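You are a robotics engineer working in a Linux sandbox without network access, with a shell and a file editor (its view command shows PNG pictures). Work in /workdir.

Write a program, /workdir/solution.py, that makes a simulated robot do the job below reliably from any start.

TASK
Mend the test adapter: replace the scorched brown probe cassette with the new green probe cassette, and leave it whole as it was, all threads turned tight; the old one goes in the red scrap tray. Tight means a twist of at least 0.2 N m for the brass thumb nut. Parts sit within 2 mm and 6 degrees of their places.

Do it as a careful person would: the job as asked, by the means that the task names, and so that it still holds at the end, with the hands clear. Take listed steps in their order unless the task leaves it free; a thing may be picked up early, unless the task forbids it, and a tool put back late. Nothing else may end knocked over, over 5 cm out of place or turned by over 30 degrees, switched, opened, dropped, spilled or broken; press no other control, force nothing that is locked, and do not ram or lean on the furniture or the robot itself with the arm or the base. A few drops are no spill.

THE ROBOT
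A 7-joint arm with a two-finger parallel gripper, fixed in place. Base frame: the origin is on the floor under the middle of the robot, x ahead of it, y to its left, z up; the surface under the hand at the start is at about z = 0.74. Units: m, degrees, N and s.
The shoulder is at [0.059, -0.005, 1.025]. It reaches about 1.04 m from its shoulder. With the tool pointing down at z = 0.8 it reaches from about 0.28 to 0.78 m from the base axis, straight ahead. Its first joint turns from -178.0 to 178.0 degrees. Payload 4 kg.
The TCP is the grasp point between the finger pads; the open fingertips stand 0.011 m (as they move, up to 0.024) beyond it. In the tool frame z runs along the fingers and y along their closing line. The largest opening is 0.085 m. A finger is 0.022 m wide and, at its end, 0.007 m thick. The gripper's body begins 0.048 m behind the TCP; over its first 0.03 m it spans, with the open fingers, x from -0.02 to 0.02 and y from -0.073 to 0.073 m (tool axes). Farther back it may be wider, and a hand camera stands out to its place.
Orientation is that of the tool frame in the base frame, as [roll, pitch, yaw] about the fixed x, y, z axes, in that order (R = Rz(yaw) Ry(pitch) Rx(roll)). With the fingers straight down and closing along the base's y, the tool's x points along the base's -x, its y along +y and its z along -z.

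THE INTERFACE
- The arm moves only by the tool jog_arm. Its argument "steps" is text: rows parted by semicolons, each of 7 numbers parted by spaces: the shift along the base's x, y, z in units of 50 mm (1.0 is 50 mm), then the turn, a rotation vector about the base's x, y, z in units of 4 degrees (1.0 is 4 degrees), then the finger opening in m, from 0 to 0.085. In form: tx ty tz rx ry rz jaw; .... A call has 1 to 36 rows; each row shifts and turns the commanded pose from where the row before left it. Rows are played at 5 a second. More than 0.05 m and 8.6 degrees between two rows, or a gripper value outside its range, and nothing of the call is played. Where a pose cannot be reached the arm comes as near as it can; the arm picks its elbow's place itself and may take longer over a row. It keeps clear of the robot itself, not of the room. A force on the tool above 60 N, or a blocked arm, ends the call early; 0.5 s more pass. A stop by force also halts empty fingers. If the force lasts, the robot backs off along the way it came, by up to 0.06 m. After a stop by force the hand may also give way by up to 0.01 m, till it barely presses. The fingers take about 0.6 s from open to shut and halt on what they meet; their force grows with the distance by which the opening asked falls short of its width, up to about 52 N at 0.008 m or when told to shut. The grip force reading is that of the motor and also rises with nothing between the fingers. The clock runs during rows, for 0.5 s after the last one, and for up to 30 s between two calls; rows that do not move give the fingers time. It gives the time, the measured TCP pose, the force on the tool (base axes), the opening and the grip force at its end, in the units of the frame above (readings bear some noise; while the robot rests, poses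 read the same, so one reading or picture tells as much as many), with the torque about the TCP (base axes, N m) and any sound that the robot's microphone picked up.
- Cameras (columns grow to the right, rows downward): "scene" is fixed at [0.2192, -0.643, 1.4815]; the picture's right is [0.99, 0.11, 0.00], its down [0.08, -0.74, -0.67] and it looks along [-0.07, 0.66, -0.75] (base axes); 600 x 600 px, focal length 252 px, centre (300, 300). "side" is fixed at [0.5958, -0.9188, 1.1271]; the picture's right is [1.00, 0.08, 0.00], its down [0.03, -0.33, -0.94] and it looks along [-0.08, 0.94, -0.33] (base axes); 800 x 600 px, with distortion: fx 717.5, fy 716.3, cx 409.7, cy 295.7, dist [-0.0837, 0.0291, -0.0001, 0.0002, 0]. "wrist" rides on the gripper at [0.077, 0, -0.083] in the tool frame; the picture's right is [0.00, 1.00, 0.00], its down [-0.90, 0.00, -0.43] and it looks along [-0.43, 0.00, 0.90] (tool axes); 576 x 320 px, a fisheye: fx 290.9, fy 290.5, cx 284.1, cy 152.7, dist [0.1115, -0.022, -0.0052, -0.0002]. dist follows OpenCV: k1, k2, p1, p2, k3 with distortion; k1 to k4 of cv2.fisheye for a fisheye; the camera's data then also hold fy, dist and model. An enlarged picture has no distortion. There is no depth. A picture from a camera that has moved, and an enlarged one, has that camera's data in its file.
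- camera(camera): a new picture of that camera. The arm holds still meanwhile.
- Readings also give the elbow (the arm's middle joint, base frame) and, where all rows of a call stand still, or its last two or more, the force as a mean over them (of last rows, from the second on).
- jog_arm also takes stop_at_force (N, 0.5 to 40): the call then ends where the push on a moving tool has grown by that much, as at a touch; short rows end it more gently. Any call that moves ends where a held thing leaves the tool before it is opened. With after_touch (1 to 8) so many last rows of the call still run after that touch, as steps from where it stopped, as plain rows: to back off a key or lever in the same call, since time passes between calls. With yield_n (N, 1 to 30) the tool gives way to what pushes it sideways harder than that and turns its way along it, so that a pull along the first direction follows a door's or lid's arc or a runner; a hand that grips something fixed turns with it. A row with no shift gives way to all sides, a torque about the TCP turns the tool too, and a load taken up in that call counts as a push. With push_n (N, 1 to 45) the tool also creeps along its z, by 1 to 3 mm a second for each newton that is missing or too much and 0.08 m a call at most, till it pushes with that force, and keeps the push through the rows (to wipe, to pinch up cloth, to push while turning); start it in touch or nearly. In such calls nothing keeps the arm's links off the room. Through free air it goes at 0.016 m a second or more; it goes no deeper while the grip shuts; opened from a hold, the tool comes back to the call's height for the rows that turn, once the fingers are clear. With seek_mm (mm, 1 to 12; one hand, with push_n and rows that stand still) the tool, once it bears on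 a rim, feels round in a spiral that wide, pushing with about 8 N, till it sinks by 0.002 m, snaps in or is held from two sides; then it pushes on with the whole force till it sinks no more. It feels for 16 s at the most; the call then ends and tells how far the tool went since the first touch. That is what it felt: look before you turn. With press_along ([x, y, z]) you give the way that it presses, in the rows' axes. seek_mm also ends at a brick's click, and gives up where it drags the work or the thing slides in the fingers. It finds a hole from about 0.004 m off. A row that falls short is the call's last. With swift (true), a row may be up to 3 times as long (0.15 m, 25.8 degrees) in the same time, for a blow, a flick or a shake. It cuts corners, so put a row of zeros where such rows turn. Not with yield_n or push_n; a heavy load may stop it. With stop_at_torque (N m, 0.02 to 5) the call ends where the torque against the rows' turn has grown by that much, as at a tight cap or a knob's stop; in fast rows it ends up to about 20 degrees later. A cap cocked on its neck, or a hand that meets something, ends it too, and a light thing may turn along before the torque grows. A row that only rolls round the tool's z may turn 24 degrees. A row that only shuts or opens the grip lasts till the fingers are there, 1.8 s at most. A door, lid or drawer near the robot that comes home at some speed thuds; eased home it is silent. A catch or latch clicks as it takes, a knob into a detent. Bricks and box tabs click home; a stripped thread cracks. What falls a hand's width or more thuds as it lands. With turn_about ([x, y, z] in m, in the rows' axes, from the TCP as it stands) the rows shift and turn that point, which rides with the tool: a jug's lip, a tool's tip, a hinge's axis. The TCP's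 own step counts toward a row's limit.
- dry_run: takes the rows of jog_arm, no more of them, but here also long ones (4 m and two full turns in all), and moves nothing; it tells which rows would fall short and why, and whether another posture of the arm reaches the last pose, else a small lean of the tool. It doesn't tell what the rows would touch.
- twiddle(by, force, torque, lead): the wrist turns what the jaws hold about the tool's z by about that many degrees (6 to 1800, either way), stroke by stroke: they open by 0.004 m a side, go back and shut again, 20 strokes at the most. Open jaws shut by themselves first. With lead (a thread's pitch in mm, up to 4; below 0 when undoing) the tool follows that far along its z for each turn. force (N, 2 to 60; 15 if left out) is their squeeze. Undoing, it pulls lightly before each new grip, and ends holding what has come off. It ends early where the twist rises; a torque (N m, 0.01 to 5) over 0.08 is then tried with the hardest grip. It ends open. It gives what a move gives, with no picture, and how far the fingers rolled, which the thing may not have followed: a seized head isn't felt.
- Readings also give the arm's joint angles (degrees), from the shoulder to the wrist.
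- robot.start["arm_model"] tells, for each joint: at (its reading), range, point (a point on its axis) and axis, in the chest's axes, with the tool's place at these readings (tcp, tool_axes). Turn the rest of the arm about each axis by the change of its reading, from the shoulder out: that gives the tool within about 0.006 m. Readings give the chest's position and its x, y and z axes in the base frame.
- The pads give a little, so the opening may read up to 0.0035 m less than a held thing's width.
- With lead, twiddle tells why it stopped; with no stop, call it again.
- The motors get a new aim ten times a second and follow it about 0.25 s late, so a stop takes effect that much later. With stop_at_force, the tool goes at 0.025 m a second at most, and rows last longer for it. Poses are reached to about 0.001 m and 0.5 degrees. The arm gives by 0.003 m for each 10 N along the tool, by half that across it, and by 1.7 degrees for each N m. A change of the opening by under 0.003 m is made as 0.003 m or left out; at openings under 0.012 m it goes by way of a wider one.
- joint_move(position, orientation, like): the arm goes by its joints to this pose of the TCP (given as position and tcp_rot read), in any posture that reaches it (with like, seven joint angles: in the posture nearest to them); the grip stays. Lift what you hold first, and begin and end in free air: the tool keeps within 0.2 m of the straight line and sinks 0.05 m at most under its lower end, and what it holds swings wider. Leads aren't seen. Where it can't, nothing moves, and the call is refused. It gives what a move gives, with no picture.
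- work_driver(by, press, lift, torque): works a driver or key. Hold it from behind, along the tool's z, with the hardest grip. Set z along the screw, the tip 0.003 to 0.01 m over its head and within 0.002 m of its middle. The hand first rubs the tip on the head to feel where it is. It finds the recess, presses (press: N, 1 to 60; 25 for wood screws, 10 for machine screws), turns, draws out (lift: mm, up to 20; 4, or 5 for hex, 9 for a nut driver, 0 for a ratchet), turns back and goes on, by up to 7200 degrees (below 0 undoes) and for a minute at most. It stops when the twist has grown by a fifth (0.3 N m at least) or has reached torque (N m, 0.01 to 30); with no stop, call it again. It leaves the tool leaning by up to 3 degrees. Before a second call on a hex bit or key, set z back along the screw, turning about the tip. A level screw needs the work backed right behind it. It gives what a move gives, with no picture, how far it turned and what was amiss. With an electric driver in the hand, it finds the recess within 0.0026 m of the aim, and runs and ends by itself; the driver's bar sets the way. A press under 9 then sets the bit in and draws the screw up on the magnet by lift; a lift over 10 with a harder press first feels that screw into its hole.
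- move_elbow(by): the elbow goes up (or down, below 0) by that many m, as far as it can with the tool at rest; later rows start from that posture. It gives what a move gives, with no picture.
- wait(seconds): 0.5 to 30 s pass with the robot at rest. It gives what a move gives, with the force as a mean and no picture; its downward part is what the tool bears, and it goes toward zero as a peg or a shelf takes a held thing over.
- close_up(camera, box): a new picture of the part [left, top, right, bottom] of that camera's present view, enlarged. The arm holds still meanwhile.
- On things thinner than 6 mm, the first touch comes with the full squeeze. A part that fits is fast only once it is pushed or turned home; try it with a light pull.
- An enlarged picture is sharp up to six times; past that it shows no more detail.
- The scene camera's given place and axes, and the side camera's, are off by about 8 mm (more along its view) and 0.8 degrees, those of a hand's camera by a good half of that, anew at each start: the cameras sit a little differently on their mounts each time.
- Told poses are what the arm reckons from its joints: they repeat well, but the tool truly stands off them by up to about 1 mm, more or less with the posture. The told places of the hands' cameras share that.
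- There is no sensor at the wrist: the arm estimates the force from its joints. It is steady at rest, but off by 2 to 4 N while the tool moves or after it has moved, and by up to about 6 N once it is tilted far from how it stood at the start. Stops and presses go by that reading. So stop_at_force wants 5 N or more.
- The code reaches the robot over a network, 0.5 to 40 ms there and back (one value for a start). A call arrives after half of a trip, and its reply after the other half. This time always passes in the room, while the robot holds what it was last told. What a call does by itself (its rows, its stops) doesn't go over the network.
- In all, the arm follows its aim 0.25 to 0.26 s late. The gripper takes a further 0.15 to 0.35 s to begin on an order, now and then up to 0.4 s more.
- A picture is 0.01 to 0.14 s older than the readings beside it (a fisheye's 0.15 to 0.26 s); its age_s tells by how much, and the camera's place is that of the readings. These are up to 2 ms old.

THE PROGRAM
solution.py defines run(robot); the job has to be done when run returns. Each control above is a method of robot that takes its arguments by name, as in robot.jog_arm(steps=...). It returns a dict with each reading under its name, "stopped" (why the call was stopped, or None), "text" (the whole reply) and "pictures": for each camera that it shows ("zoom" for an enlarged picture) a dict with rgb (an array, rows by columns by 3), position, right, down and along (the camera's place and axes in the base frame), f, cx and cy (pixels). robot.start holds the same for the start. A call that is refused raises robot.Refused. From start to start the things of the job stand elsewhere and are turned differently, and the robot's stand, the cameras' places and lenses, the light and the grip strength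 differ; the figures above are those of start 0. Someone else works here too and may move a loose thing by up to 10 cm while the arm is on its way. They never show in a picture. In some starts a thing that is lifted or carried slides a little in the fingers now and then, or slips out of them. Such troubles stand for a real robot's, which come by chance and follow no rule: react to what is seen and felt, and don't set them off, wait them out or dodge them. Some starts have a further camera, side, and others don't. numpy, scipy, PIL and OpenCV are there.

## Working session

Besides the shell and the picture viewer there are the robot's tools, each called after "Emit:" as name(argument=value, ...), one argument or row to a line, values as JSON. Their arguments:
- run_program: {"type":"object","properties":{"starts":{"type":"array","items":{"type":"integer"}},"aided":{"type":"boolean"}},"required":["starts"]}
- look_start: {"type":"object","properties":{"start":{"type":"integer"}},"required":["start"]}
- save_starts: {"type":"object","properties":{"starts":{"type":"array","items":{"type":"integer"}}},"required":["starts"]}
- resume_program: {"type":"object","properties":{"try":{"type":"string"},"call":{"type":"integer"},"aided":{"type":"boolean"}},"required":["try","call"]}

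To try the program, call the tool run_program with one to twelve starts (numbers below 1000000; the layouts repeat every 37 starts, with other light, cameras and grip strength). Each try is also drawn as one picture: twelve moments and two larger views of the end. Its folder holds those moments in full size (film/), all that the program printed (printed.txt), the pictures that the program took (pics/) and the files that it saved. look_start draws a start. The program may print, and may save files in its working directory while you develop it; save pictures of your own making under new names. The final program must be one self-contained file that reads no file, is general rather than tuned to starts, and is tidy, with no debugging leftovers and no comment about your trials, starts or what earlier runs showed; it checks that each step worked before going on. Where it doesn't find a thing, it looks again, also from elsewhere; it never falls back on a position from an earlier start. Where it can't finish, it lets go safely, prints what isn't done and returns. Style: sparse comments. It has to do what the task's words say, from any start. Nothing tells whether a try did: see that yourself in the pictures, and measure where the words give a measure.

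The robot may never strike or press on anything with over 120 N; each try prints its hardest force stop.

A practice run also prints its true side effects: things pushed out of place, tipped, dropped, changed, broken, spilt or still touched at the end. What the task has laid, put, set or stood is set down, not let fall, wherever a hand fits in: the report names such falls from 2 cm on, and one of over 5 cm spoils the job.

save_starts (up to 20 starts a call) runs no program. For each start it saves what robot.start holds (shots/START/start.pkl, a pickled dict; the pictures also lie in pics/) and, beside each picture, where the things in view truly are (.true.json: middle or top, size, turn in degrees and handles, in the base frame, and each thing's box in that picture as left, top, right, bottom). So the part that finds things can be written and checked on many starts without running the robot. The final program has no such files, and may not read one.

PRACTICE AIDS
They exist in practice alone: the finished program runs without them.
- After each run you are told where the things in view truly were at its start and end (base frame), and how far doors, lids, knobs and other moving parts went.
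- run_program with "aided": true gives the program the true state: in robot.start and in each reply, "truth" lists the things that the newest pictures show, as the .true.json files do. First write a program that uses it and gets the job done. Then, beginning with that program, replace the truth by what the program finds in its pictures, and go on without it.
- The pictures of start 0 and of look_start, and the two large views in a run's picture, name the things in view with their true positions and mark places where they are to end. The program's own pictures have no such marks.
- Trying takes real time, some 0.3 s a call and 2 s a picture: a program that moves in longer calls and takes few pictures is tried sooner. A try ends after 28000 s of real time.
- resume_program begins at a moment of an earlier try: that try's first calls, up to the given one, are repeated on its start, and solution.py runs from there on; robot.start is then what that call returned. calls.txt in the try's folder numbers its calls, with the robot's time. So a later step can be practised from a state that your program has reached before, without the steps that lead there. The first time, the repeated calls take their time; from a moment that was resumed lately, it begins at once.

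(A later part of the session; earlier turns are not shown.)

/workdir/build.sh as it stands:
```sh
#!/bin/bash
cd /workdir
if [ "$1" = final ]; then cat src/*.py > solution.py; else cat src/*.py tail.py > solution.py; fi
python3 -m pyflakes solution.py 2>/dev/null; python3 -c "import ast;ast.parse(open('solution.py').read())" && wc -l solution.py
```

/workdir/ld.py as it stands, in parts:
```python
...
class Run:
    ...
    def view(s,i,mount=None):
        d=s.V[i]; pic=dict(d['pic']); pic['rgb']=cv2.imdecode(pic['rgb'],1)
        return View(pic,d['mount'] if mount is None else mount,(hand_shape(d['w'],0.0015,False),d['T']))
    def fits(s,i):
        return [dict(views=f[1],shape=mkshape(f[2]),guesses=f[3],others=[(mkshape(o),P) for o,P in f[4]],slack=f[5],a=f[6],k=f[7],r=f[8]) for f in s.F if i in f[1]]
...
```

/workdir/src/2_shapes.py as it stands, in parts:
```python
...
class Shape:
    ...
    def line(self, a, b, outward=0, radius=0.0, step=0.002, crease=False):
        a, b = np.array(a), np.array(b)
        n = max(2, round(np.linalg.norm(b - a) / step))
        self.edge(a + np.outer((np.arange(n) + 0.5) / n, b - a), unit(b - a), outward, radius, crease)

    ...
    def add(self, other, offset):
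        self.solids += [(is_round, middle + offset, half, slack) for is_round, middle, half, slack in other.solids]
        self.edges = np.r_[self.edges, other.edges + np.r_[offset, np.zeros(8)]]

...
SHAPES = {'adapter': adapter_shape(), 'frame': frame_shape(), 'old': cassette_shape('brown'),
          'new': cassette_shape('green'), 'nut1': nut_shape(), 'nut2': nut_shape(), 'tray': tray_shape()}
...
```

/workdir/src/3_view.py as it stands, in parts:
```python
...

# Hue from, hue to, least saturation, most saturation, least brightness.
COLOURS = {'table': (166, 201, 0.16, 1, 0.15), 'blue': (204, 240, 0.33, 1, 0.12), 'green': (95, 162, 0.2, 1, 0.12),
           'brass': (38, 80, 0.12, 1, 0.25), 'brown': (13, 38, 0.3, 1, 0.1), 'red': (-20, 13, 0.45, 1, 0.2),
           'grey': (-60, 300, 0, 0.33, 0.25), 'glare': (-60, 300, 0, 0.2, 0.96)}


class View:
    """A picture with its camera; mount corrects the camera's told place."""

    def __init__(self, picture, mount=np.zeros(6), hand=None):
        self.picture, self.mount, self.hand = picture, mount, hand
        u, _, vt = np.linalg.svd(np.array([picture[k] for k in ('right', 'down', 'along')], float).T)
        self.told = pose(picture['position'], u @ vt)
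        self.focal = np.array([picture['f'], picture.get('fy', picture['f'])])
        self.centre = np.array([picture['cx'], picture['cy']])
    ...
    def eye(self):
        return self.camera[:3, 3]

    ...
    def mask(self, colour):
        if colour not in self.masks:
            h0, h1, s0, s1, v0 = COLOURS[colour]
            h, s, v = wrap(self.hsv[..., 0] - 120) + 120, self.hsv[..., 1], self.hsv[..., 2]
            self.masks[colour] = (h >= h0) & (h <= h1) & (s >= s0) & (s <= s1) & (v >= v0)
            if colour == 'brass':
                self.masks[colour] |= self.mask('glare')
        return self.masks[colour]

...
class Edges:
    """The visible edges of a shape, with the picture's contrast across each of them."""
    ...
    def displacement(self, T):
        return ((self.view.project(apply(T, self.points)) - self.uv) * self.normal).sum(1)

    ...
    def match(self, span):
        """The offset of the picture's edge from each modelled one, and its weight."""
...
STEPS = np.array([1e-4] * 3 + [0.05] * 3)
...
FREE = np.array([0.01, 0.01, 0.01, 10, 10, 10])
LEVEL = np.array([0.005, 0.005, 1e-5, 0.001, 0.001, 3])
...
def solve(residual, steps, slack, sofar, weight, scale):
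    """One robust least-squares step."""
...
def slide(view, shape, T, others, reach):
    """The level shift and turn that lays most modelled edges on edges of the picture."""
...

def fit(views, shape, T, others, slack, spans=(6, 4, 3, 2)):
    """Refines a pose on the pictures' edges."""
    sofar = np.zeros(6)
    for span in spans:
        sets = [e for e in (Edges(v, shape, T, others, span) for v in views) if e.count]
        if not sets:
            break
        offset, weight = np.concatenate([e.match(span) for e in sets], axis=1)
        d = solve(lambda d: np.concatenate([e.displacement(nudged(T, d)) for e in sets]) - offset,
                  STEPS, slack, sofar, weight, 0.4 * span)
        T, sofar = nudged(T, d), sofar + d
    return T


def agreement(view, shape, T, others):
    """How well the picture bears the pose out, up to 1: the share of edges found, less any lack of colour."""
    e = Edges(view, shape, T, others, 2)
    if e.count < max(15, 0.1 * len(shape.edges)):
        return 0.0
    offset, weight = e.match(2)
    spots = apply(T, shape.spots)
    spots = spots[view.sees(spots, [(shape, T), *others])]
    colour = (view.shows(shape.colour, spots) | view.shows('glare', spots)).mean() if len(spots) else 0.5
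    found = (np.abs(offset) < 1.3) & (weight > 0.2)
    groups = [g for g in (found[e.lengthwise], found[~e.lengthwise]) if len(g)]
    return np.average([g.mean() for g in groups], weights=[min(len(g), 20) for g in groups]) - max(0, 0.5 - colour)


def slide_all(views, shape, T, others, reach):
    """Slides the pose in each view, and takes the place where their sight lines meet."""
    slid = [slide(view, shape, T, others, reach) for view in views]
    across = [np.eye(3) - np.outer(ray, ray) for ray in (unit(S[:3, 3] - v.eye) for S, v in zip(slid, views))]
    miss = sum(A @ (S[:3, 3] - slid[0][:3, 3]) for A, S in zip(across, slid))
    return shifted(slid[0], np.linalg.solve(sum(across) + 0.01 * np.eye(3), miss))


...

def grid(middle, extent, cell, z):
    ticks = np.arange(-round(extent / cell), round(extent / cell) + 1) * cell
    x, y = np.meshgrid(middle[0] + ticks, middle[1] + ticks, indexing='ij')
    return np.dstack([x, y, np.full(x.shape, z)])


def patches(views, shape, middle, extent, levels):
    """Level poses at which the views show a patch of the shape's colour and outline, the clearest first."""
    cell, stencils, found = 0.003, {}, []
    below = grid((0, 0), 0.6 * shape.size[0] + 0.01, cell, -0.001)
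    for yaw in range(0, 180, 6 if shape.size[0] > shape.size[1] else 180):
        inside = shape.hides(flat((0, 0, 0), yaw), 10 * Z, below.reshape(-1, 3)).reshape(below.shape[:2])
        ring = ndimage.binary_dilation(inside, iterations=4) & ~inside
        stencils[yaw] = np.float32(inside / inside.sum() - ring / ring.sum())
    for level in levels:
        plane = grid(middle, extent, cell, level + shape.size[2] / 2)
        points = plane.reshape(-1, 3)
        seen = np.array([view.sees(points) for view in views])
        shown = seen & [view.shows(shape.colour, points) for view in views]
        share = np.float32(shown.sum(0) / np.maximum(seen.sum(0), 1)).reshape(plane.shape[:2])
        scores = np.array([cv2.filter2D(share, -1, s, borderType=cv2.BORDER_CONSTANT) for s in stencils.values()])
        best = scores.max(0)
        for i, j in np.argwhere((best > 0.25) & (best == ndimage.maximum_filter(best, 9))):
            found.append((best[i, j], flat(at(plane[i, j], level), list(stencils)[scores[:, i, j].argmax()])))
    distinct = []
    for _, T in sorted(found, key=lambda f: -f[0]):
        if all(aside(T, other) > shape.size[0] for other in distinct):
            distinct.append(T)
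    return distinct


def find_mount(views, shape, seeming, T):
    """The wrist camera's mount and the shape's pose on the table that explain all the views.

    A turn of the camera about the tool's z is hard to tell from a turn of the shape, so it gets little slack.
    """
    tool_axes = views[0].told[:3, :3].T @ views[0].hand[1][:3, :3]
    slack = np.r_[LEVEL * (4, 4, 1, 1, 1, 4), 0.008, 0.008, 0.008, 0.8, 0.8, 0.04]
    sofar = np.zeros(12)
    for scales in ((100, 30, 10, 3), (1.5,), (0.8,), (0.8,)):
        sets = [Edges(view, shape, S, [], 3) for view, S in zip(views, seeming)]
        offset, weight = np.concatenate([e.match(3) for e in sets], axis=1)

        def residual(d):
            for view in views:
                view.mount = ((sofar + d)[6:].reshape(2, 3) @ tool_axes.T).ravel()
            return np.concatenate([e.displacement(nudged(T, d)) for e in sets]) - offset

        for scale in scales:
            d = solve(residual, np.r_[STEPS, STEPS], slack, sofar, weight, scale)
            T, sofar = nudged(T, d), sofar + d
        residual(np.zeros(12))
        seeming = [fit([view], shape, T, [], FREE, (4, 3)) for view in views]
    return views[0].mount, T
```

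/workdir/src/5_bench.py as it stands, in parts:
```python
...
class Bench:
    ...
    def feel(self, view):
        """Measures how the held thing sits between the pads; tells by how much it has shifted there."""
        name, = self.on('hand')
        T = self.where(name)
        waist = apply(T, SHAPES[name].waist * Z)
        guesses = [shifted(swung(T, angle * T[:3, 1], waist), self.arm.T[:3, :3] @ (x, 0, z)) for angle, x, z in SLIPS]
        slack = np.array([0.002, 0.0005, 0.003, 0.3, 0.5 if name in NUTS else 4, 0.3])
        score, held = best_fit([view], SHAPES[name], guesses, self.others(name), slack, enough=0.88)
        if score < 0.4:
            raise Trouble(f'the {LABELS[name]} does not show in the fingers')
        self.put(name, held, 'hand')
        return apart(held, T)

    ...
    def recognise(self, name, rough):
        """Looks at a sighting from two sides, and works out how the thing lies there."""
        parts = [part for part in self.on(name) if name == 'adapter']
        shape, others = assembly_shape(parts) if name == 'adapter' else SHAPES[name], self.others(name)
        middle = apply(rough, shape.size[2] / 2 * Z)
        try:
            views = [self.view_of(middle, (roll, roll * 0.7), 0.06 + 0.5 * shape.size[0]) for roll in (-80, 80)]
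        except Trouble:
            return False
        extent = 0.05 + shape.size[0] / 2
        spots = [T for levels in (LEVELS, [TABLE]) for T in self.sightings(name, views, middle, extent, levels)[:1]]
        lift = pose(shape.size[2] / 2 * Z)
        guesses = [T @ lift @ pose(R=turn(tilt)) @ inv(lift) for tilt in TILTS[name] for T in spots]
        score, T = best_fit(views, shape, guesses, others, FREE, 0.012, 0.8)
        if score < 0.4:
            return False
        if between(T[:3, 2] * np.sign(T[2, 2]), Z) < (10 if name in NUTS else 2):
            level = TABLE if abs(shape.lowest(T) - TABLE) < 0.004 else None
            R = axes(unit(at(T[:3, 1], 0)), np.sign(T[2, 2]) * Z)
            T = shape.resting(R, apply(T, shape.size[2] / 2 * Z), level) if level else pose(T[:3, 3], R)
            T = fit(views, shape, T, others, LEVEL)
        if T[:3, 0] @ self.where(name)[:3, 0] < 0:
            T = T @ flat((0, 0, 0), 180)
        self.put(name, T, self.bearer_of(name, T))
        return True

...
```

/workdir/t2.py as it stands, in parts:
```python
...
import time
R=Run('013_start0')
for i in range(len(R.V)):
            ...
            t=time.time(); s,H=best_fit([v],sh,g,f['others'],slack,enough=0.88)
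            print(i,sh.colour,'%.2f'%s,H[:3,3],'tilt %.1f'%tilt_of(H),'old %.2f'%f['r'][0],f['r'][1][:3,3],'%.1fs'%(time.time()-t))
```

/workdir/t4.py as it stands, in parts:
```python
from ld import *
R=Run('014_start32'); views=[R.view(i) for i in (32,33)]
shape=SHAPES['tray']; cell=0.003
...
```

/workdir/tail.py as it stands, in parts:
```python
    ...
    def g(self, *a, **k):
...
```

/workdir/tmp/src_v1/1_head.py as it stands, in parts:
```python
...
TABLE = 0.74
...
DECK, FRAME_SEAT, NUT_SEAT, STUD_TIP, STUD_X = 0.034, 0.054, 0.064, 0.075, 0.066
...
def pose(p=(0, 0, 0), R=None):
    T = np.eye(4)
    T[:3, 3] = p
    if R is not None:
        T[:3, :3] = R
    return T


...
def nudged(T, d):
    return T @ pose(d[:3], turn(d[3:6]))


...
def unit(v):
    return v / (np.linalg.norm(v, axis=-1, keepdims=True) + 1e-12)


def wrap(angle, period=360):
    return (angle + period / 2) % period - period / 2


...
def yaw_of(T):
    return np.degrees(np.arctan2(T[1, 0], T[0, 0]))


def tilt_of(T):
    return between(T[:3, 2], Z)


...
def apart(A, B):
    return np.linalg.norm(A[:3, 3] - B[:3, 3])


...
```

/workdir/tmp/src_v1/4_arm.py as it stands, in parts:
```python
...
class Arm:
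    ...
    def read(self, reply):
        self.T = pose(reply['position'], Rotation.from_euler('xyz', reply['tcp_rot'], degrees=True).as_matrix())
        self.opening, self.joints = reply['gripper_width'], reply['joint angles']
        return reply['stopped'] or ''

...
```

```bash
cd /workdir && cat > ed.py <<'E'
def sub(f,a,b):
    f='/workdir/src/'+[n for n in __import__('os').listdir('/workdir/src') if n.startswith(str(f))][0]
    s=open(f).read(); assert s.count(a)==1,(f,a,s.count(a)); open(f,'w').write(s.replace(a,b))
def span(f,a,z,b):
    """replace from the start of a up to (not including) z"""
    f='/workdir/src/'+[n for n in __import__('os').listdir('/workdir/src') if n.startswith(str(f))][0]
    s=open(f).read(); assert s.count(a)==1,(f,a,s.count(a)); i=s.index(a); j=s.index(z,i) if z else len(s); open(f,'w').write(s[:i]+b+s[j:])
E
python3 - <<'E'
from ed import *
span(3,"# Hue from","class View",'''# Hue from, hue to, least saturation, most saturation, least brightness.
GLARE = (-60, 300, 0, 0.2, 0.96)
COLOURS = {'table': [(166, 201, 0.16, 1, 0.15)], 'blue': [(204, 240, 0.3, 1, 0.12)], 'green': [(95, 162, 0.2, 1, 0.12)],
           'brown': [(13, 38, 0.25, 1, 0.1)], 'red': [(-20, 13, 0.25, 1, 0.2)], 'grey': [(-60, 300, 0, 0.33, 0.25)],
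           'brass': [(38, 80, 0.12, 1, 0.25), (25, 80, 0.12, 1, 0.85), GLARE], 'glare': [GLARE]}


''')
span(3,"            h0, h1, s0, s1, v0 = COLOURS[colour]","        return self.masks",'''            h, s, v = wrap(self.hsv[..., 0] - 120) + 120, self.hsv[..., 1], self.hsv[..., 2]
            self.masks[colour] = np.any([(h >= h0) & (h <= h1) & (s >= s0) & (s <= s1) & (v >= v0)
                                         for h0, h1, s0, s1, v0 in COLOURS[colour]], axis=0)
''')
span(3,"def fit(views","def agreement",'''def fit(view, shape, T, others, slack, spans=(6, 4, 3, 2)):
    """Refines a pose on the picture's edges."""
    sofar = np.zeros(6)
    for span in spans:
        e = Edges(view, shape, T, others, span)
        if not e.count:
            break
        offset, weight = e.match(span)
        d = solve(lambda d: e.displacement(nudged(T, d)) - offset, STEPS, slack, sofar, weight, 0.4 * span)
        T, sofar = nudged(T, d), sofar + d
    return T


''')
span(3,"def slide_all","def grid(",'''def merge(views, poses, depth):
    """The pose that those of the views agree on; depth is the weight of what a view tells along its sight line."""
    rays = [unit(T[:3, 3] - view.eye) for view, T in zip(views, poses)]
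    weights = [np.eye(3) - (1 - depth) * np.outer(ray, ray) for ray in rays]
    place = np.linalg.solve(sum(weights), sum(W @ T[:3, 3] for W, T in zip(weights, poses)))
    return pose(place, Rotation.from_matrix([T[:3, :3] for T in poses]).mean().as_matrix())


def best_fit(views, shape, guesses, others, slack, reach=0.0, enough=0.85):
    """The best agreement that one of the guesses comes to, and its pose. In a near tie the earlier guess wins."""
    best = (-1.0, None)
    for T in guesses:
        if reach:
            T = merge(views, [slide(view, shape, T, others, reach) for view in views], 0.01)
        poses = [fit(view, shape, T, others, slack) for view in views]
        score = np.mean([agreement(view, shape, S, others) for view, S in zip(views, poses)])
        score -= 50 * max(0, apart(poses[0], poses[-1]) - 0.004)
        if score > best[0] + 0.02:
            best = (score, merge(views, poses, 0.1))
        if score >= enough:
            break
    return best


''')
sub(3,'''    cell, stencils, found = 0.003, {}, []
    below = grid((0, 0), 0.6 * shape.size[0] + 0.01, cell, -0.001)
''','''    cell, margin, stencils, found = 0.003, max(0.012, shape.size[1] / 3), {}, []
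    below = grid((0, 0), np.hypot(*shape.size[:2]) / 2 + margin, cell, -0.001)
''')
sub(3,"        ring = ndimage.binary_dilation(inside, iterations=4) & ~inside\n","        ring = (cell * ndimage.distance_transform_edt(~inside) <= margin) & ~inside\n")
sub(3,"seeming = [fit([view], shape","seeming = [fit(view, shape")
sub(5,"            T = fit(views, shape, T, others, LEVEL)","            T = fit(views[-1], shape, T, others, LEVEL)")
sub(5,"        if score < 0.4:\n            return False","        if score < 0.5:\n            return False")
E
cat > t5.py <<'E'
from ld import *
import time
for run in ('013_start0','014_start1','014_start23','014_start32'):
    R=Run(run); done=set()
    for f in R.F:
        if len(f[1])==2 and len(done)<7 and f[1][0]<110:
            done.add(f[1][0]); f=R.fits(f[1][0])[0]; vs=[R.view(i) for i in f['views']]; sh=f['shape']; g=f['guesses']
            t=time.time()
            if sh.colour=='red': g=patches(vs,sh,g[0][:3,3],.125,[TABLE])
            s,H=best_fit(vs,sh,g,f['others'],FREE,0.012,0.8)
            print(run,f['views'],sh.colour,'%.2f'%s,H[:3,3],'y%.0f tilt %.1f'%(yaw_of(H),tilt_of(H)),'old %.2f'%f['r'][0],f['r'][1][:3,3],'%.1fs'%(time.time()-t))
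    vs=[R.view(i,R.V[7]['mount']) for i in range(3)]
    for n,l in (('tray',TABLE),('new',TABLE),('frame',TABLE+FRAME_SEAT)): print(n,[(T[:3,3].round(3).tolist(),round(yaw_of(T))) for T in patches(vs,SHAPES[n],(0.5,0.2),.6,[l])][:3])
E
python3 t5.py
```

```text
013_start0 [12, 13] brass 0.85 [ 0.4883 -0.019   0.8099] y2 tilt 0.4 old 0.77 [ 0.4891 -0.0191  0.8097] 0.1s
013_start0 [29, 30] blue 0.93 [ 0.5106 -0.081   0.7939] y111 tilt 0.8 old 0.91 [ 0.5106 -0.081   0.7934] 0.2s
tray [([0.578, -0.328, 0.74], 90)]
new [([0.443, 0.125, 0.74], 60)]
frame [([0.512, -0.082, 0.794], 108), ([0.818, -0.238, 0.794], 90)]
014_start1 [17, 18] brass 0.81 [ 0.5804 -0.0631  0.806 ] y1 tilt 1.3 old 0.62 [ 0.5787 -0.0634  0.8054] 0.1s
014_start1 [26, 27] brass 0.82 [ 0.4812 -0.1394  0.7393] y-0 tilt 0.7 old 0.62 [ 0.478  -0.1381  0.7395] 0.1s
014_start1 [32, 33] blue 0.89 [ 0.6265 -0.0174  0.7935] y44 tilt 0.1 old 0.82 [ 0.6264 -0.0173  0.7923] 0.1s
014_start1 [68, 69] brass 0.79 [0.6744 0.0294 0.8074] y2 tilt 1.2 old 0.64 [0.6733 0.029  0.8069] 1.8s
014_start1 [73, 74] brass 0.81 [0.6744 0.0295 0.8071] y2 tilt 1.2 old 0.62 [0.674  0.029  0.8064] 0.1s
014_start1 [78, 79] brass 0.80 [0.6745 0.0296 0.8073] y2 tilt 1.4 old 0.65 [0.6736 0.0294 0.8069] 0.1s
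014_start1 [84, 85] brass 0.79 [0.6751 0.0289 0.8057] y2 tilt 3.9 old 0.64 [0.6735 0.0297 0.8042] 1.7s
tray [([0.578, -0.295, 0.74], 90)]
new [([0.521, 0.209, 0.74], 120)]
frame [([0.629, -0.019, 0.794], 42), ([0.848, -0.16, 0.794], 60)]
014_start23 [23, 24] blue 0.90 [0.5628 0.3318 0.7942] y170 tilt 0.7 old 0.91 [0.5629 0.3318 0.7945] 0.2s
014_start23 [33, 34] red 0.97 [0.7537 0.2028 0.7409] y135 tilt 0.1 old 0.14 [0.7663 0.1909 0.743 ] 0.3s
014_start23 [38, 39] red 0.96 [0.7539 0.203  0.741 ] y135 tilt 0.3 old 0.46 [0.782  0.2031 0.7411] 0.2s
014_start23 [48, 49] red 0.98 [0.7536 0.2029 0.7408] y135 tilt 0.1 old 0.19 [0.7714 0.1947 0.7437] 0.2s
014_start23 [53, 54] red 0.99 [0.7535 0.2032 0.7409] y135 tilt 0.5 old 0.18 [0.7607 0.1788 0.7636] 0.2s
014_start23 [59, 60] red 0.99 [0.7536 0.2032 0.7409] y135 tilt 0.4 old 0.26 [0.7558 0.185  0.7519] 0.2s
014_start23 [63, 64] red 0.99 [0.7537 0.2028 0.7406] y135 tilt 0.1 old 0.24 [0.7649 0.1952 0.7541] 0.2s
tray [([0.755, 0.203, 0.74], 138)]
new [([0.611, 0.626, 0.74], 18)]
frame [([0.563, 0.332, 0.794], 168)]
014_start32 [27, 28] blue 0.96 [0.4651 0.3397 0.7402] y-0 tilt 0.4 old 0.90 [0.4652 0.3398 0.741 ] 0.1s
014_start32 [32, 33] red 0.97 [0.6812 0.2733 0.7409] y135 tilt 0.1 old 0.14 [0.6841 0.2478 0.7603] 0.3s
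014_start32 [37, 38] red 0.96 [0.6814 0.2736 0.7412] y135 tilt 0.2 old 0.17 [0.6938 0.2582 0.7415] 0.3s
014_start32 [43, 44] red 0.98 [0.681  0.2731 0.7407] y135 tilt 0.1 old 0.24 [0.6898 0.2356 0.7514] 0.3s
014_start32 [47, 48] red 0.97 [0.6812 0.2734 0.7406] y135 tilt 0.7 old 0.15 [0.6828 0.2495 0.7611] 0.2s
014_start32 [52, 53] red 0.92 [0.6813 0.2735 0.7409] y135 tilt 0.3 old 0.20 [0.6881 0.2526 0.7421] 0.2s
014_start32 [58, 59] red 0.98 [0.681  0.2733 0.741 ] y135 tilt 0.1 old 0.13 [0.6865 0.2392 0.7584] 0.2s
tray [([0.683, 0.275, 0.74], 138)]
new [([0.398, 0.602, 0.74], 78)]
frame [([0.56, 0.494, 0.794], 174), ([0.749, 0.581, 0.794], 162)]
```

```bash
cd /workdir && ./build.sh
```

```text
1485 solution.py
```

Emit:
run_program(
  starts=[32,23,36,24,9,2,14,25],
  aided=true,
)

```text
start 32: the program ran to its end; ended at 1366 s after 370 calls; force stops 0; side effects: none; picture: runs/015_start32/film.png
truly, at the start (base frame, m): grey test adapter middle [0.561, 0.49, 0.778], turned -4.0 degrees; green probe cassette middle [0.397, 0.596, 0.755], turned -100.0 degrees; blue clamping frame middle [0.561, 0.49, 0.799], turned -4.0 degrees; brass thumb nut middle [0.495, 0.495, 0.812], turned -4.0 degrees; brass thumb nut middle [0.627, 0.486, 0.812], turned -4.0 degrees; scorched brown probe cassette middle [0.561, 0.49, 0.789], turned -4.0 degrees; red scrap tray top [0.682, 0.272, 0.744], turned -45.0 degrees; red scrap tray middle [0.682, 0.272, 0.755], turned -45.0 degrees
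truly, at the end (base frame, m): grey test adapter middle [0.557, 0.487, 0.778], turned -3.0 degrees; green probe cassette middle [0.556, 0.488, 0.789], turned 177.0 degrees; blue clamping frame middle [0.556, 0.488, 0.799], turned -2.0 degrees; brass thumb nut middle [0.491, 0.491, 0.812], turned 167.0 degrees; brass thumb nut middle [0.622, 0.485, 0.812], turned -84.0 degrees; scorched brown probe cassette middle [0.684, 0.274, 0.759], turned -45.0 degrees; red scrap tray top [0.682, 0.272, 0.744], turned -45.0 degrees; red scrap tray middle [0.682, 0.272, 0.755], turned -45.0 degrees
Trouble: stopped in row 9: the held thing left the tool; the commanded pose is now the measured one.
Done.
real 571 s, 78 views

start 23: the program ran to its end; ended at 914 s after 292 calls; force stops 0; side effects: none; picture: runs/015_start23/film.png
truly, at the start (base frame, m): grey test adapter middle [0.563, 0.33, 0.778], turned -10.0 degrees; green probe cassette middle [0.6, 0.622, 0.755], turned 19.0 degrees; blue clamping frame middle [0.563, 0.331, 0.799], turned -10.0 degrees; brass thumb nut middle [0.498, 0.342, 0.812], turned -10.0 degrees; brass thumb nut middle [0.628, 0.32, 0.812], turned -10.0 degrees; scorched brown probe cassette middle [0.563, 0.331, 0.789], turned -10.0 degrees; red scrap tray top [0.753, 0.202, 0.744], turned -45.0 degrees
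truly, at the end (base frame, m): grey test adapter middle [0.563, 0.33, 0.778], turned -10.0 degrees; green probe cassette middle [0.006, 0.655, 0.755], turned 109.0 degrees; blue clamping frame middle [0.351, 0.519, 0.745], turned 60.0 degrees; brass thumb nut middle [0.371, 0.351, 0.748], turned 179.0 degrees; brass thumb nut middle [0.559, 0.17, 0.748], turned -148.0 degrees; scorched brown probe cassette middle [0.754, 0.201, 0.759], turned -45.0 degrees; red scrap tray top [0.753, 0.202, 0.744], turned -45.0 degrees
Trouble: the green cassette is not between the fingers.
Trouble: no way to reach it.
Trouble: the arm does not get there.
Trouble: the arm does not get there.
Trouble: the arm does not get there.
Trouble: the arm does not get there.
Trouble: the arm does not get there.
Trouble: the arm does not get there.
Trouble: the arm does not get there.
Trouble: the arm does not get there.
Trouble: the arm does not get there.
Trouble: the arm does not get there.
Trouble: the arm does not get there.
Trouble: the arm does not get there.
Trouble: the arm does not get there.
Trouble: the arm does not get there.
Not done: find the green cassette; put the green cassette in place; put the clamping frame in place; put on the first nut; tighten the first nut; put on the second nut; tighten the second nut; check the work.
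real 330 s, 48 views

start 36: the program ran to its end; ended at 850 s after 261 calls; force stops 0; side effects: none; picture: runs/015_start36/film.png
truly, at the start (base frame, m): grey test adapter middle [0.499, 0.455, 0.778], turned 5.0 degrees; green probe cassette middle [0.582, 0.634, 0.755], turned -59.0 degrees; blue clamping frame middle [0.499, 0.455, 0.799], turned 5.0 degrees; brass thumb nut middle [0.433, 0.45, 0.812], turned 5.0 degrees; brass thumb nut middle [0.564, 0.461, 0.812], turned 5.0 degrees; scorched brown probe cassette middle [0.499, 0.455, 0.789], turned 5.0 degrees; red scrap tray top [0.682, 0.343, 0.744], turned -45.0 degrees; red scrap tray middle [0.682, 0.343, 0.755], turned -45.0 degrees
truly, at the end (base frame, m): grey test adapter middle [0.499, 0.455, 0.778], turned 5.0 degrees; green probe cassette middle [0.418, 0.238, 0.755], turned -173.0 degrees; blue clamping frame middle [0.241, 0.582, 0.745], turned 75.0 degrees; brass thumb nut middle [0.31, 0.422, 0.748], turned -145.0 degrees; brass thumb nut middle [0.521, 0.301, 0.748], turned -34.0 degrees; scorched brown probe cassette middle [0.683, 0.344, 0.759], turned -45.0 degrees; red scrap tray top [0.682, 0.343, 0.744], turned -45.0 degrees; red scrap tray middle [0.682, 0.343, 0.755], turned -45.0 degrees
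Trouble: no way to reach it.
Trouble: the arm does not get there.
Trouble: the arm does not get there.
Trouble: the arm does not get there.
Trouble: the arm does not get there.
Trouble: the arm does not get there.
Trouble: the arm does not get there.
Trouble: the arm does not get there.
Trouble: the arm does not get there.
Trouble: the arm does not get there.
Trouble: the arm does not get there.
Trouble: the arm does not get there.
Trouble: the arm does not get there.
Trouble: the arm does not get there.
Not done: find the green cassette; put the green cassette in place; put the clamping frame in place; put on the first nut; tighten the first nut; put on the second nut; tighten the second nut; check the work.
real 327 s, 36 views

start 24: the program ran to its end; ended at 1409 s after 383 calls; force stops 0; side effects: none; picture: runs/015_start24/film.png
truly, at the start (base frame, m): grey test adapter middle [0.552, 0.445, 0.778], turned 10.0 degrees; green probe cassette middle [0.439, 0.567, 0.755], turned 59.0 degrees; blue clamping frame middle [0.552, 0.446, 0.799], turned 10.0 degrees; brass thumb nut middle [0.487, 0.434, 0.812], turned 10.0 degrees; brass thumb nut middle [0.617, 0.458, 0.812], turned 10.0 degrees; scorched brown probe cassette middle [0.552, 0.446, 0.789], turned 10.0 degrees; red scrap tray top [0.788, 0.308, 0.744], turned -45.0 degrees
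truly, at the end (base frame, m): grey test adapter middle [0.548, 0.439, 0.778], turned 10.0 degrees; green probe cassette middle [0.548, 0.439, 0.789], turned 10.0 degrees; blue clamping frame middle [0.548, 0.44, 0.799], turned 10.0 degrees; brass thumb nut middle [0.483, 0.429, 0.812], turned 165.0 degrees; brass thumb nut middle [0.613, 0.451, 0.812], turned -72.0 degrees; scorched brown probe cassette middle [0.79, 0.31, 0.759], turned -45.0 degrees; red scrap tray top [0.788, 0.308, 0.744], turned -45.0 degrees
Done.
real 577 s, 74 views

start 9: the program ran to its end; ended at 1314 s after 466 calls; force stops 0; side effects: none; picture: runs/015_start9/film.png
truly, at the start (base frame, m): grey test adapter middle [0.501, 0.562, 0.778], turned -30.0 degrees; green probe cassette middle [0.675, 0.309, 0.755], turned 131.0 degrees; blue clamping frame middle [0.501, 0.563, 0.799], turned -30.0 degrees; brass thumb nut middle [0.444, 0.596, 0.812], turned -30.0 degrees; brass thumb nut middle [0.558, 0.53, 0.812], turned -30.0 degrees; scorched brown probe cassette middle [0.501, 0.563, 0.789], turned -30.0 degrees; red scrap tray top [0.45, 0.32, 0.744], turned 50.0 degrees; red scrap tray middle [0.45, 0.32, 0.755], turned 50.0 degrees
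truly, at the end (base frame, m): grey test adapter middle [0.483, 0.538, 0.778], turned -30.0 degrees; green probe cassette middle [0.484, 0.539, 0.789], turned 150.0 degrees; blue clamping frame middle [0.44, 0.476, 0.764], turned -30.0 degrees; brass thumb nut middle [0.27, 0.559, 0.748], turned -32.0 degrees; brass thumb nut middle [0.341, 0.439, 0.748], turned -35.0 degrees; scorched brown probe cassette middle [0.451, 0.321, 0.759], turned 50.0 degrees; red scrap tray top [0.45, 0.32, 0.744], turned 50.0 degrees; red scrap tray middle [0.45, 0.32, 0.755], turned 50.0 degrees
Trouble: stopped in row 9: the held thing left the tool; the commanded pose is now the measured one.
Trouble: the clamping frame is not to be seen.
Trouble: the clamping frame is not to be seen.
Trouble: the clamping frame is not to be seen.
Trouble: the arm does not get there.
Trouble: the arm does not get there.
Trouble: the arm does not get there.
Trouble: the arm does not get there.
Trouble: the arm does not get there.
Trouble: the arm does not get there.
Trouble: the arm does not get there.
Trouble: the arm does not get there.
Not done: find the clamping frame; put the clamping frame in place; put on the first nut; tighten the first nut; put on the second nut; tighten the second nut; slide the adapter back; check the work.
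real 517 s, 111 views

start 2: the program ran to its end; ended at 1411 s after 357 calls; force stops 0; side effects: none; picture: runs/015_start2/film.png
truly, at the start (base frame, m): grey test adapter middle [0.518, 0.471, 0.778], turned -84.0 degrees; green probe cassette middle [0.42, 0.64, 0.755], turned 172.0 degrees; blue clamping frame middle [0.519, 0.471, 0.799], turned -84.0 degrees; brass thumb nut middle [0.512, 0.536, 0.812], turned -84.0 degrees; brass thumb nut middle [0.525, 0.405, 0.812], turned -84.0 degrees; scorched brown probe cassette middle [0.519, 0.471, 0.789], turned -84.0 degrees; red scrap tray top [0.753, 0.343, 0.744], turned -45.0 degrees
truly, at the end (base frame, m): grey test adapter middle [0.518, 0.47, 0.778], turned -85.0 degrees; green probe cassette middle [0.519, 0.471, 0.789], turned -84.0 degrees; blue clamping frame middle [0.519, 0.471, 0.799], turned -85.0 degrees; brass thumb nut middle [0.512, 0.536, 0.812], turned -137.0 degrees; brass thumb nut middle [0.525, 0.405, 0.812], turned 42.0 degrees; scorched brown probe cassette middle [0.753, 0.344, 0.759], turned 135.0 degrees; red scrap tray top [0.753, 0.343, 0.744], turned -45.0 degrees
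Trouble: the thumb nut is not where it should be.
Done.
real 563 s, 71 views

start 14: the program ran to its end; ended at 1321 s after 326 calls; force stops 0; side effects: none; picture: runs/015_start14/film.png
truly, at the start (base frame, m): grey test adapter middle [0.563, 0.48, 0.778], turned -40.0 degrees; green probe cassette middle [0.435, 0.323, 0.755], turned -146.0 degrees; blue clamping frame middle [0.564, 0.48, 0.799], turned -40.0 degrees; brass thumb nut middle [0.513, 0.523, 0.812], turned -40.0 degrees; brass thumb nut middle [0.614, 0.438, 0.812], turned -40.0 degrees; scorched brown probe cassette middle [0.564, 0.48, 0.789], turned -40.0 degrees; red scrap tray top [0.682, 0.202, 0.744], turned -45.0 degrees; red scrap tray middle [0.682, 0.202, 0.755], turned -45.0 degrees
truly, at the end (base frame, m): grey test adapter middle [0.554, 0.471, 0.778], turned -40.0 degrees; green probe cassette middle [0.554, 0.471, 0.789], turned 140.0 degrees; blue clamping frame middle [0.554, 0.471, 0.799], turned -40.0 degrees; brass thumb nut middle [0.504, 0.514, 0.812], turned -92.0 degrees; brass thumb nut middle [0.604, 0.429, 0.812], turned -127.0 degrees; scorched brown probe cassette middle [0.684, 0.201, 0.759], turned -45.0 degrees; red scrap tray top [0.682, 0.202, 0.744], turned -45.0 degrees; red scrap tray middle [0.682, 0.202, 0.755], turned -45.0 degrees
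Trouble: stopped in row 8: the held thing left the tool; the commanded pose is now the measured one.
Done.
real 525 s, 73 views

start 25: the program ran to its end; ended at 1239 s after 314 calls; force stops 0; side effects: none; picture: runs/015_start25/film.png
truly, at the start (base frame, m): grey test adapter middle [0.406, 0.32, 0.778], turned -83.0 degrees; green probe cassette middle [0.348, 0.664, 0.755], turned 156.0 degrees; blue clamping frame middle [0.406, 0.32, 0.799], turned -83.0 degrees; brass thumb nut middle [0.399, 0.386, 0.812], turned -83.0 degrees; brass thumb nut middle [0.414, 0.255, 0.812], turned -83.0 degrees; scorched brown probe cassette middle [0.406, 0.32, 0.789], turned -83.0 degrees; red scrap tray top [0.647, 0.237, 0.744], turned -45.0 degrees; red scrap tray middle [0.647, 0.237, 0.755], turned -45.0 degrees
truly, at the end (base frame, m): grey test adapter middle [0.406, 0.32, 0.778], turned -83.0 degrees; green probe cassette middle [0.407, 0.32, 0.789], turned 96.0 degrees; blue clamping frame middle [0.406, 0.32, 0.799], turned -83.0 degrees; brass thumb nut middle [0.399, 0.386, 0.812], turned 104.0 degrees; brass thumb nut middle [0.414, 0.255, 0.812], turned 147.0 degrees; scorched brown probe cassette middle [0.649, 0.238, 0.759], turned 135.0 degrees; red scrap tray top [0.647, 0.237, 0.744], turned -45.0 degrees; red scrap tray middle [0.647, 0.237, 0.755], turned -45.0 degrees
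Done.
real 522 s, 66 views
```

```bash
cd /workdir; sed -n '/> put_on new/,$p' runs/015_start36/log.txt | sed -e 's/^ *//' | cut -c1-210 | head -90
```

```text
> put_on new
> take new
> approach new
< choose . . = [<0.5766 0.6297 0.7717 y120.0 t-19.8> 0.07] (0.3s)
. jog_arm 23 t 646.6 [0.57, 0.5993, 0.8627] [166.6, -15.7, 120.0] F [-0.5, 1.0, 1.2] w 0.07 J7 71.6  
. jog_arm 3 t 647.7 [0.5704, 0.5979, 0.8628] [167.0, -14.8, 119.8] F [-0.9, 0.8, 1.3] w 0.07 J7 71.3  
. close_up v30
fit [v30] green n 3 score 1.00 <0.5827 0.6342 0.7400 y121.4 t0.0> d [5.0, -0.5, 0.0] (0.0s)
. jog_arm 3 t 649.0 [0.5764, 0.5968, 0.8621] [167.0, -14.8, 121.2] F [-2.0, 0.5, 1.6] w 0.07 J7 73.3  
. jog_arm 27 8 t 654.9 [0.5811, 0.6291, 0.7728] [167.0, -14.8, 121.2] F [-0.2, -0.3, 0.4] w 0.07 J7 73.6  
. jog_arm 3 t 656.0 [0.5824, 0.6294, 0.7718] [167.0, -14.8, 121.2] F [0.3, 0.1, 0.7] w 0.07 J7 73.8  
> shut_on new
. close_up v31
fit [v31] green n 3 score 0.77 <0.5827 0.6344 0.7400 y121.3 t0.0> d [-0.1, 0.2, 0.0] (0.1s)
. jog_arm 3 t 658.2 [0.5824, 0.6295, 0.772] [167.0, -14.8, 121.2] F [-0.1, -0.1, 0.5] w 0.05 J7 73.8  
TRUTH new [([0.584, 0.635, 0.755], -59.0, 0)]
> lift new <0.5827 0.6344 0.7400 y121.3 t0.0>
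. jog_arm 12 8 t 661.2 [0.582, 0.6296, 0.7988] [167.0, -14.8, 121.2] F [-0.3, 1.0, -0.6] w 0.05 J7 73.4  
TRUTH new [([0.584, 0.635, 0.782], -59.0, 0)]
. jog_arm 17 12 t 665.1 [0.5731, 0.6175, 0.8717] [167.0, -14.8, 121.2] F [0.7, 0.5, -0.9] w 0.05 J7 72.3  
TRUTH new [([0.575, 0.623, 0.855], -59.0, 0)]
. close_up v32
fit [v32] green n 105 score 0.45 <0.5772 0.6209 0.8444 y114.5 t20.2> d [-0.1, -3.6, 4.0] (3.1s)
< feel v32 = 0.00537 (3.1s)
< lift = True (5.8s)
> seat new
! choose Trouble('no way to reach it')
! seat Trouble('no way to reach it')
! put_on Trouble('no way to reach it')
> free_hand
. wait 0.5 t 668.8 [0.5731, 0.6175, 0.8716] [167.0, -14.8, 121.2] F [0.7, 0.5, -0.8] w 0.05 J7 72.3  
> park new
< free_spot new = [0.59, 0.18, 0.74] (0.2s)
< choose . . = [<0.5819 0.1769 0.7665 y14.7 t-31.1> <0.5900 0.1800 0.7400 y15.0 t0.0>] (0.0s)
. jog_arm 4 12 t 670.3 [0.5733, 0.6177, 0.8795] [167.0, -14.8, 121.2] F [0.1, 1.1, 0.0] w 0.05 J7 72.3  
TRUTH new [([0.575, 0.623, 0.863], -59.0, 0)]
. jog_arm 15 t 674.1 [0.3292, 0.3234, 0.8796] [167.5, -15.0, 121.6] F [0.7, 1.5, -0.3] w 0.05 J7 80.7  
TRUTH new [([0.331, 0.329, 0.863], -59.0, 1)]
. jog_arm 15 t 677.6 [0.4574, 0.1382, 0.8616] [-179.7, -30.9, 14.8] F [-0.1, 0.2, -1.2] w 0.05 J7 28.6  
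TRUTH new [([0.465, 0.14, 0.846], -162.0, 20)]
. jog_arm 5 t 679.2 [0.5275, 0.1625, 0.8615] [-179.7, -30.9, 14.8] F [-0.2, 0.3, 0.4] w 0.05 J7 31.9  
TRUTH new [([0.536, 0.165, 0.846], -162.0, 20)]
. jog_arm 3 t 680.3 [0.5264, 0.1631, 0.8613] [-179.7, -30.9, 14.8] F [-0.4, -0.3, 0.5] w 0.05 J7 31.8  
TRUTH new [([0.535, 0.165, 0.846], -162.0, 20)]
. jog_arm 3 t 681.4 [0.5262, 0.1617, 0.8612] [-179.7, -30.9, 14.8] F [0.1, 0.2, 0.7] w 0.05 J7 31.9  
TRUTH new [([0.535, 0.164, 0.846], -162.0, 20)]
. camera v33
fit [v33] green n 105 score 0.62 <0.5332 0.1656 0.8346 y15.3 t4.0> d [-1.0, 0.8, -0.1] (4.6s)
< feel v33 = 0.001268 (4.6s)
. jog_arm 3 12 t 686.0 [0.5265, 0.1614, 0.8641] [-179.7, -30.9, 14.8] F [0.1, -0.4, -0.1] w 0.05 J7 31.9  
TRUTH new [([0.535, 0.164, 0.849], -162.0, 20)]
. jog_arm 4 t 687.3 [0.5822, 0.1765, 0.8649] [-179.7, -30.9, 14.8] F [0.0, -0.2, -1.2] w 0.05 J7 30.9  
TRUTH new [([0.59, 0.179, 0.85], -162.0, 20)]
. jog_arm 20 10 t 691.7 [0.5839, 0.1767, 0.7856] [179.9, -31.1, 15.1] F [0.5, -0.2, -0.1] w 0.0496 J7 34.0 stopped in row 19: TOUCH 
TRUTH new [([0.593, 0.179, 0.769], -163.0, 13)]
. jog_arm 4 10 t 693.0 [0.5844, 0.1772, 0.781] [179.7, -31.0, 15.1] F [1.0, 0.7, 5.4] w 0.0496 J7 33.8  
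TRUTH new [([0.593, 0.179, 0.764], -163.0, 12)]
> lower <0.5819 0.1769 0.7665 y14.7 t-31.1>
. jog_arm 12 7 t 694.8 [0.5843, 0.1768, 0.7763] [179.5, -31.4, 15.3] F [0.1, 0.5, 1.8] w 0.0496 J7 33.3 stopped in row 6: TOUCH 
TRUTH new [([0.594, 0.179, 0.759], -163.0, 9)]
. jog_arm 10 7 t 695.9 [0.5842, 0.1762, 0.7764] [179.7, -31.3, 15.2] F [0.5, 0.6, 2.1] w 0.0496 J7 33.2 stopped in row 3: TOUCH 
TRUTH new [([0.594, 0.179, 0.759], -163.0, 10)]
< lower = 0.009937 (0.9s)
< free_spot new = [0.66, 0.05, 0.74] (0.3s)
< choose . . = [<0.6535 0.0574 0.7660 y-60.5 t-34.9> <0.6600 0.0500 0.7400 y-60.0 t0.0>] (0.0s)
. jog_arm 20 12 t 700.6 [0.5837, 0.1767, 0.865] [179.7, -31.3, 15.1] F [1.1, -0.2, -1.0] w 0.0496 J7 33.1  
TRUTH new [([0.593, 0.179, 0.848], -163.0, 10)]
. jog_arm 7 t 702.6 [0.4598, 0.1345, 0.865] [-179.9, -31.0, 14.9] F [0.8, -0.3, -0.9] w 0.0496 J7 29.9  
TRUTH new [([0.469, 0.137, 0.848], -163.0, 10)]
. jog_arm 12 t 706.1 [0.4735, 0.0838, 0.8615] [-179.9, -34.9, -60.0] F [1.2, -0.8, -0.4] w 0.0496 J7 -40.3  
TRUTH new [([0.479, 0.075, 0.845], 122.0, 10)]
. jog_arm 8 t 708.2 [0.622, 0.1145, 0.8611] [-179.9, -34.9, -60.0] F [0.0, 0.5, -0.1] w 0.0496 J7 -48.8  
TRUTH new [([0.627, 0.105, 0.844], 122.0, 10)]
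. jog_arm 3 t 709.3 [0.6205, 0.1152, 0.8611] [-179.9, -34.9, -60.5] F [0.8, 0.1, 0.8] w 0.0496 J7 -49.4  
TRUTH new [([0.626, 0.106, 0.845], 121.0, 10)]
. camera v34
fit [v34] green n 105 score 0.83 <0.6270 0.1086 0.8335 y-60.3 t6.7> d [0.1, 0.8, -1.6] (2.1s)
< feel v34 = 0.001822 (2.1s)
. jog_arm 4 12 t 712.8 [0.6207, 0.1151, 0.8677] [-179.9, -34.9, -60.5] F [0.5, 0.1, 0.1] w 0.0496 J7 -49.4  
TRUTH new [([0.626, 0.106, 0.851], 121.0, 10)]
. jog_arm 8 t 714.9 [0.4718, 0.0839, 0.8678] [-179.9, -34.9, -60.5] F [0.6, -0.5, -1.3] w 0.0496 J7 -40.7  
TRUTH new [([0.477, 0.075, 0.851], 121.0, 10)]
. jog_arm 4 t 716.2 [0.4782, 0.0404, 0.868] [-179.9, -34.9, -60.5] F [0.8, -1.1, 0.5] w 0.0496 J7 -34.0  
TRUTH new [([0.483, 0.031, 0.851], 121.0, 10)]
. jog_arm 8 t 718.3 [0.6539, 0.0571, 0.8676] [-179.9, -34.9, -60.5] F [-0.6, -0.3, -0.6] w 0.0496 J7 -43.9  
TRUTH new [([0.659, 0.048, 0.851], 121.0, 10)]
. jog_arm 20 10 t 722.9 [0.6537, 0.0571, 0.7786] [-180.0, -34.8, -60.4] F [-0.7, -1.3, 1.9] w 0.0496 J7 -45.0  
TRUTH new [([0.659, 0.048, 0.762], 121.0, 10)]
> lower <0.6535 0.0574 0.7660 y-60.5 t-34.9>
. jog_arm 12 7 t 724.4 [0.6536, 0.0564, 0.7762] [180.0, -34.9, -60.5] F [-0.3, -0.8, 2.4] w 0.0496 J7 -45.2 stopped in row 5: TOUCH 
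```

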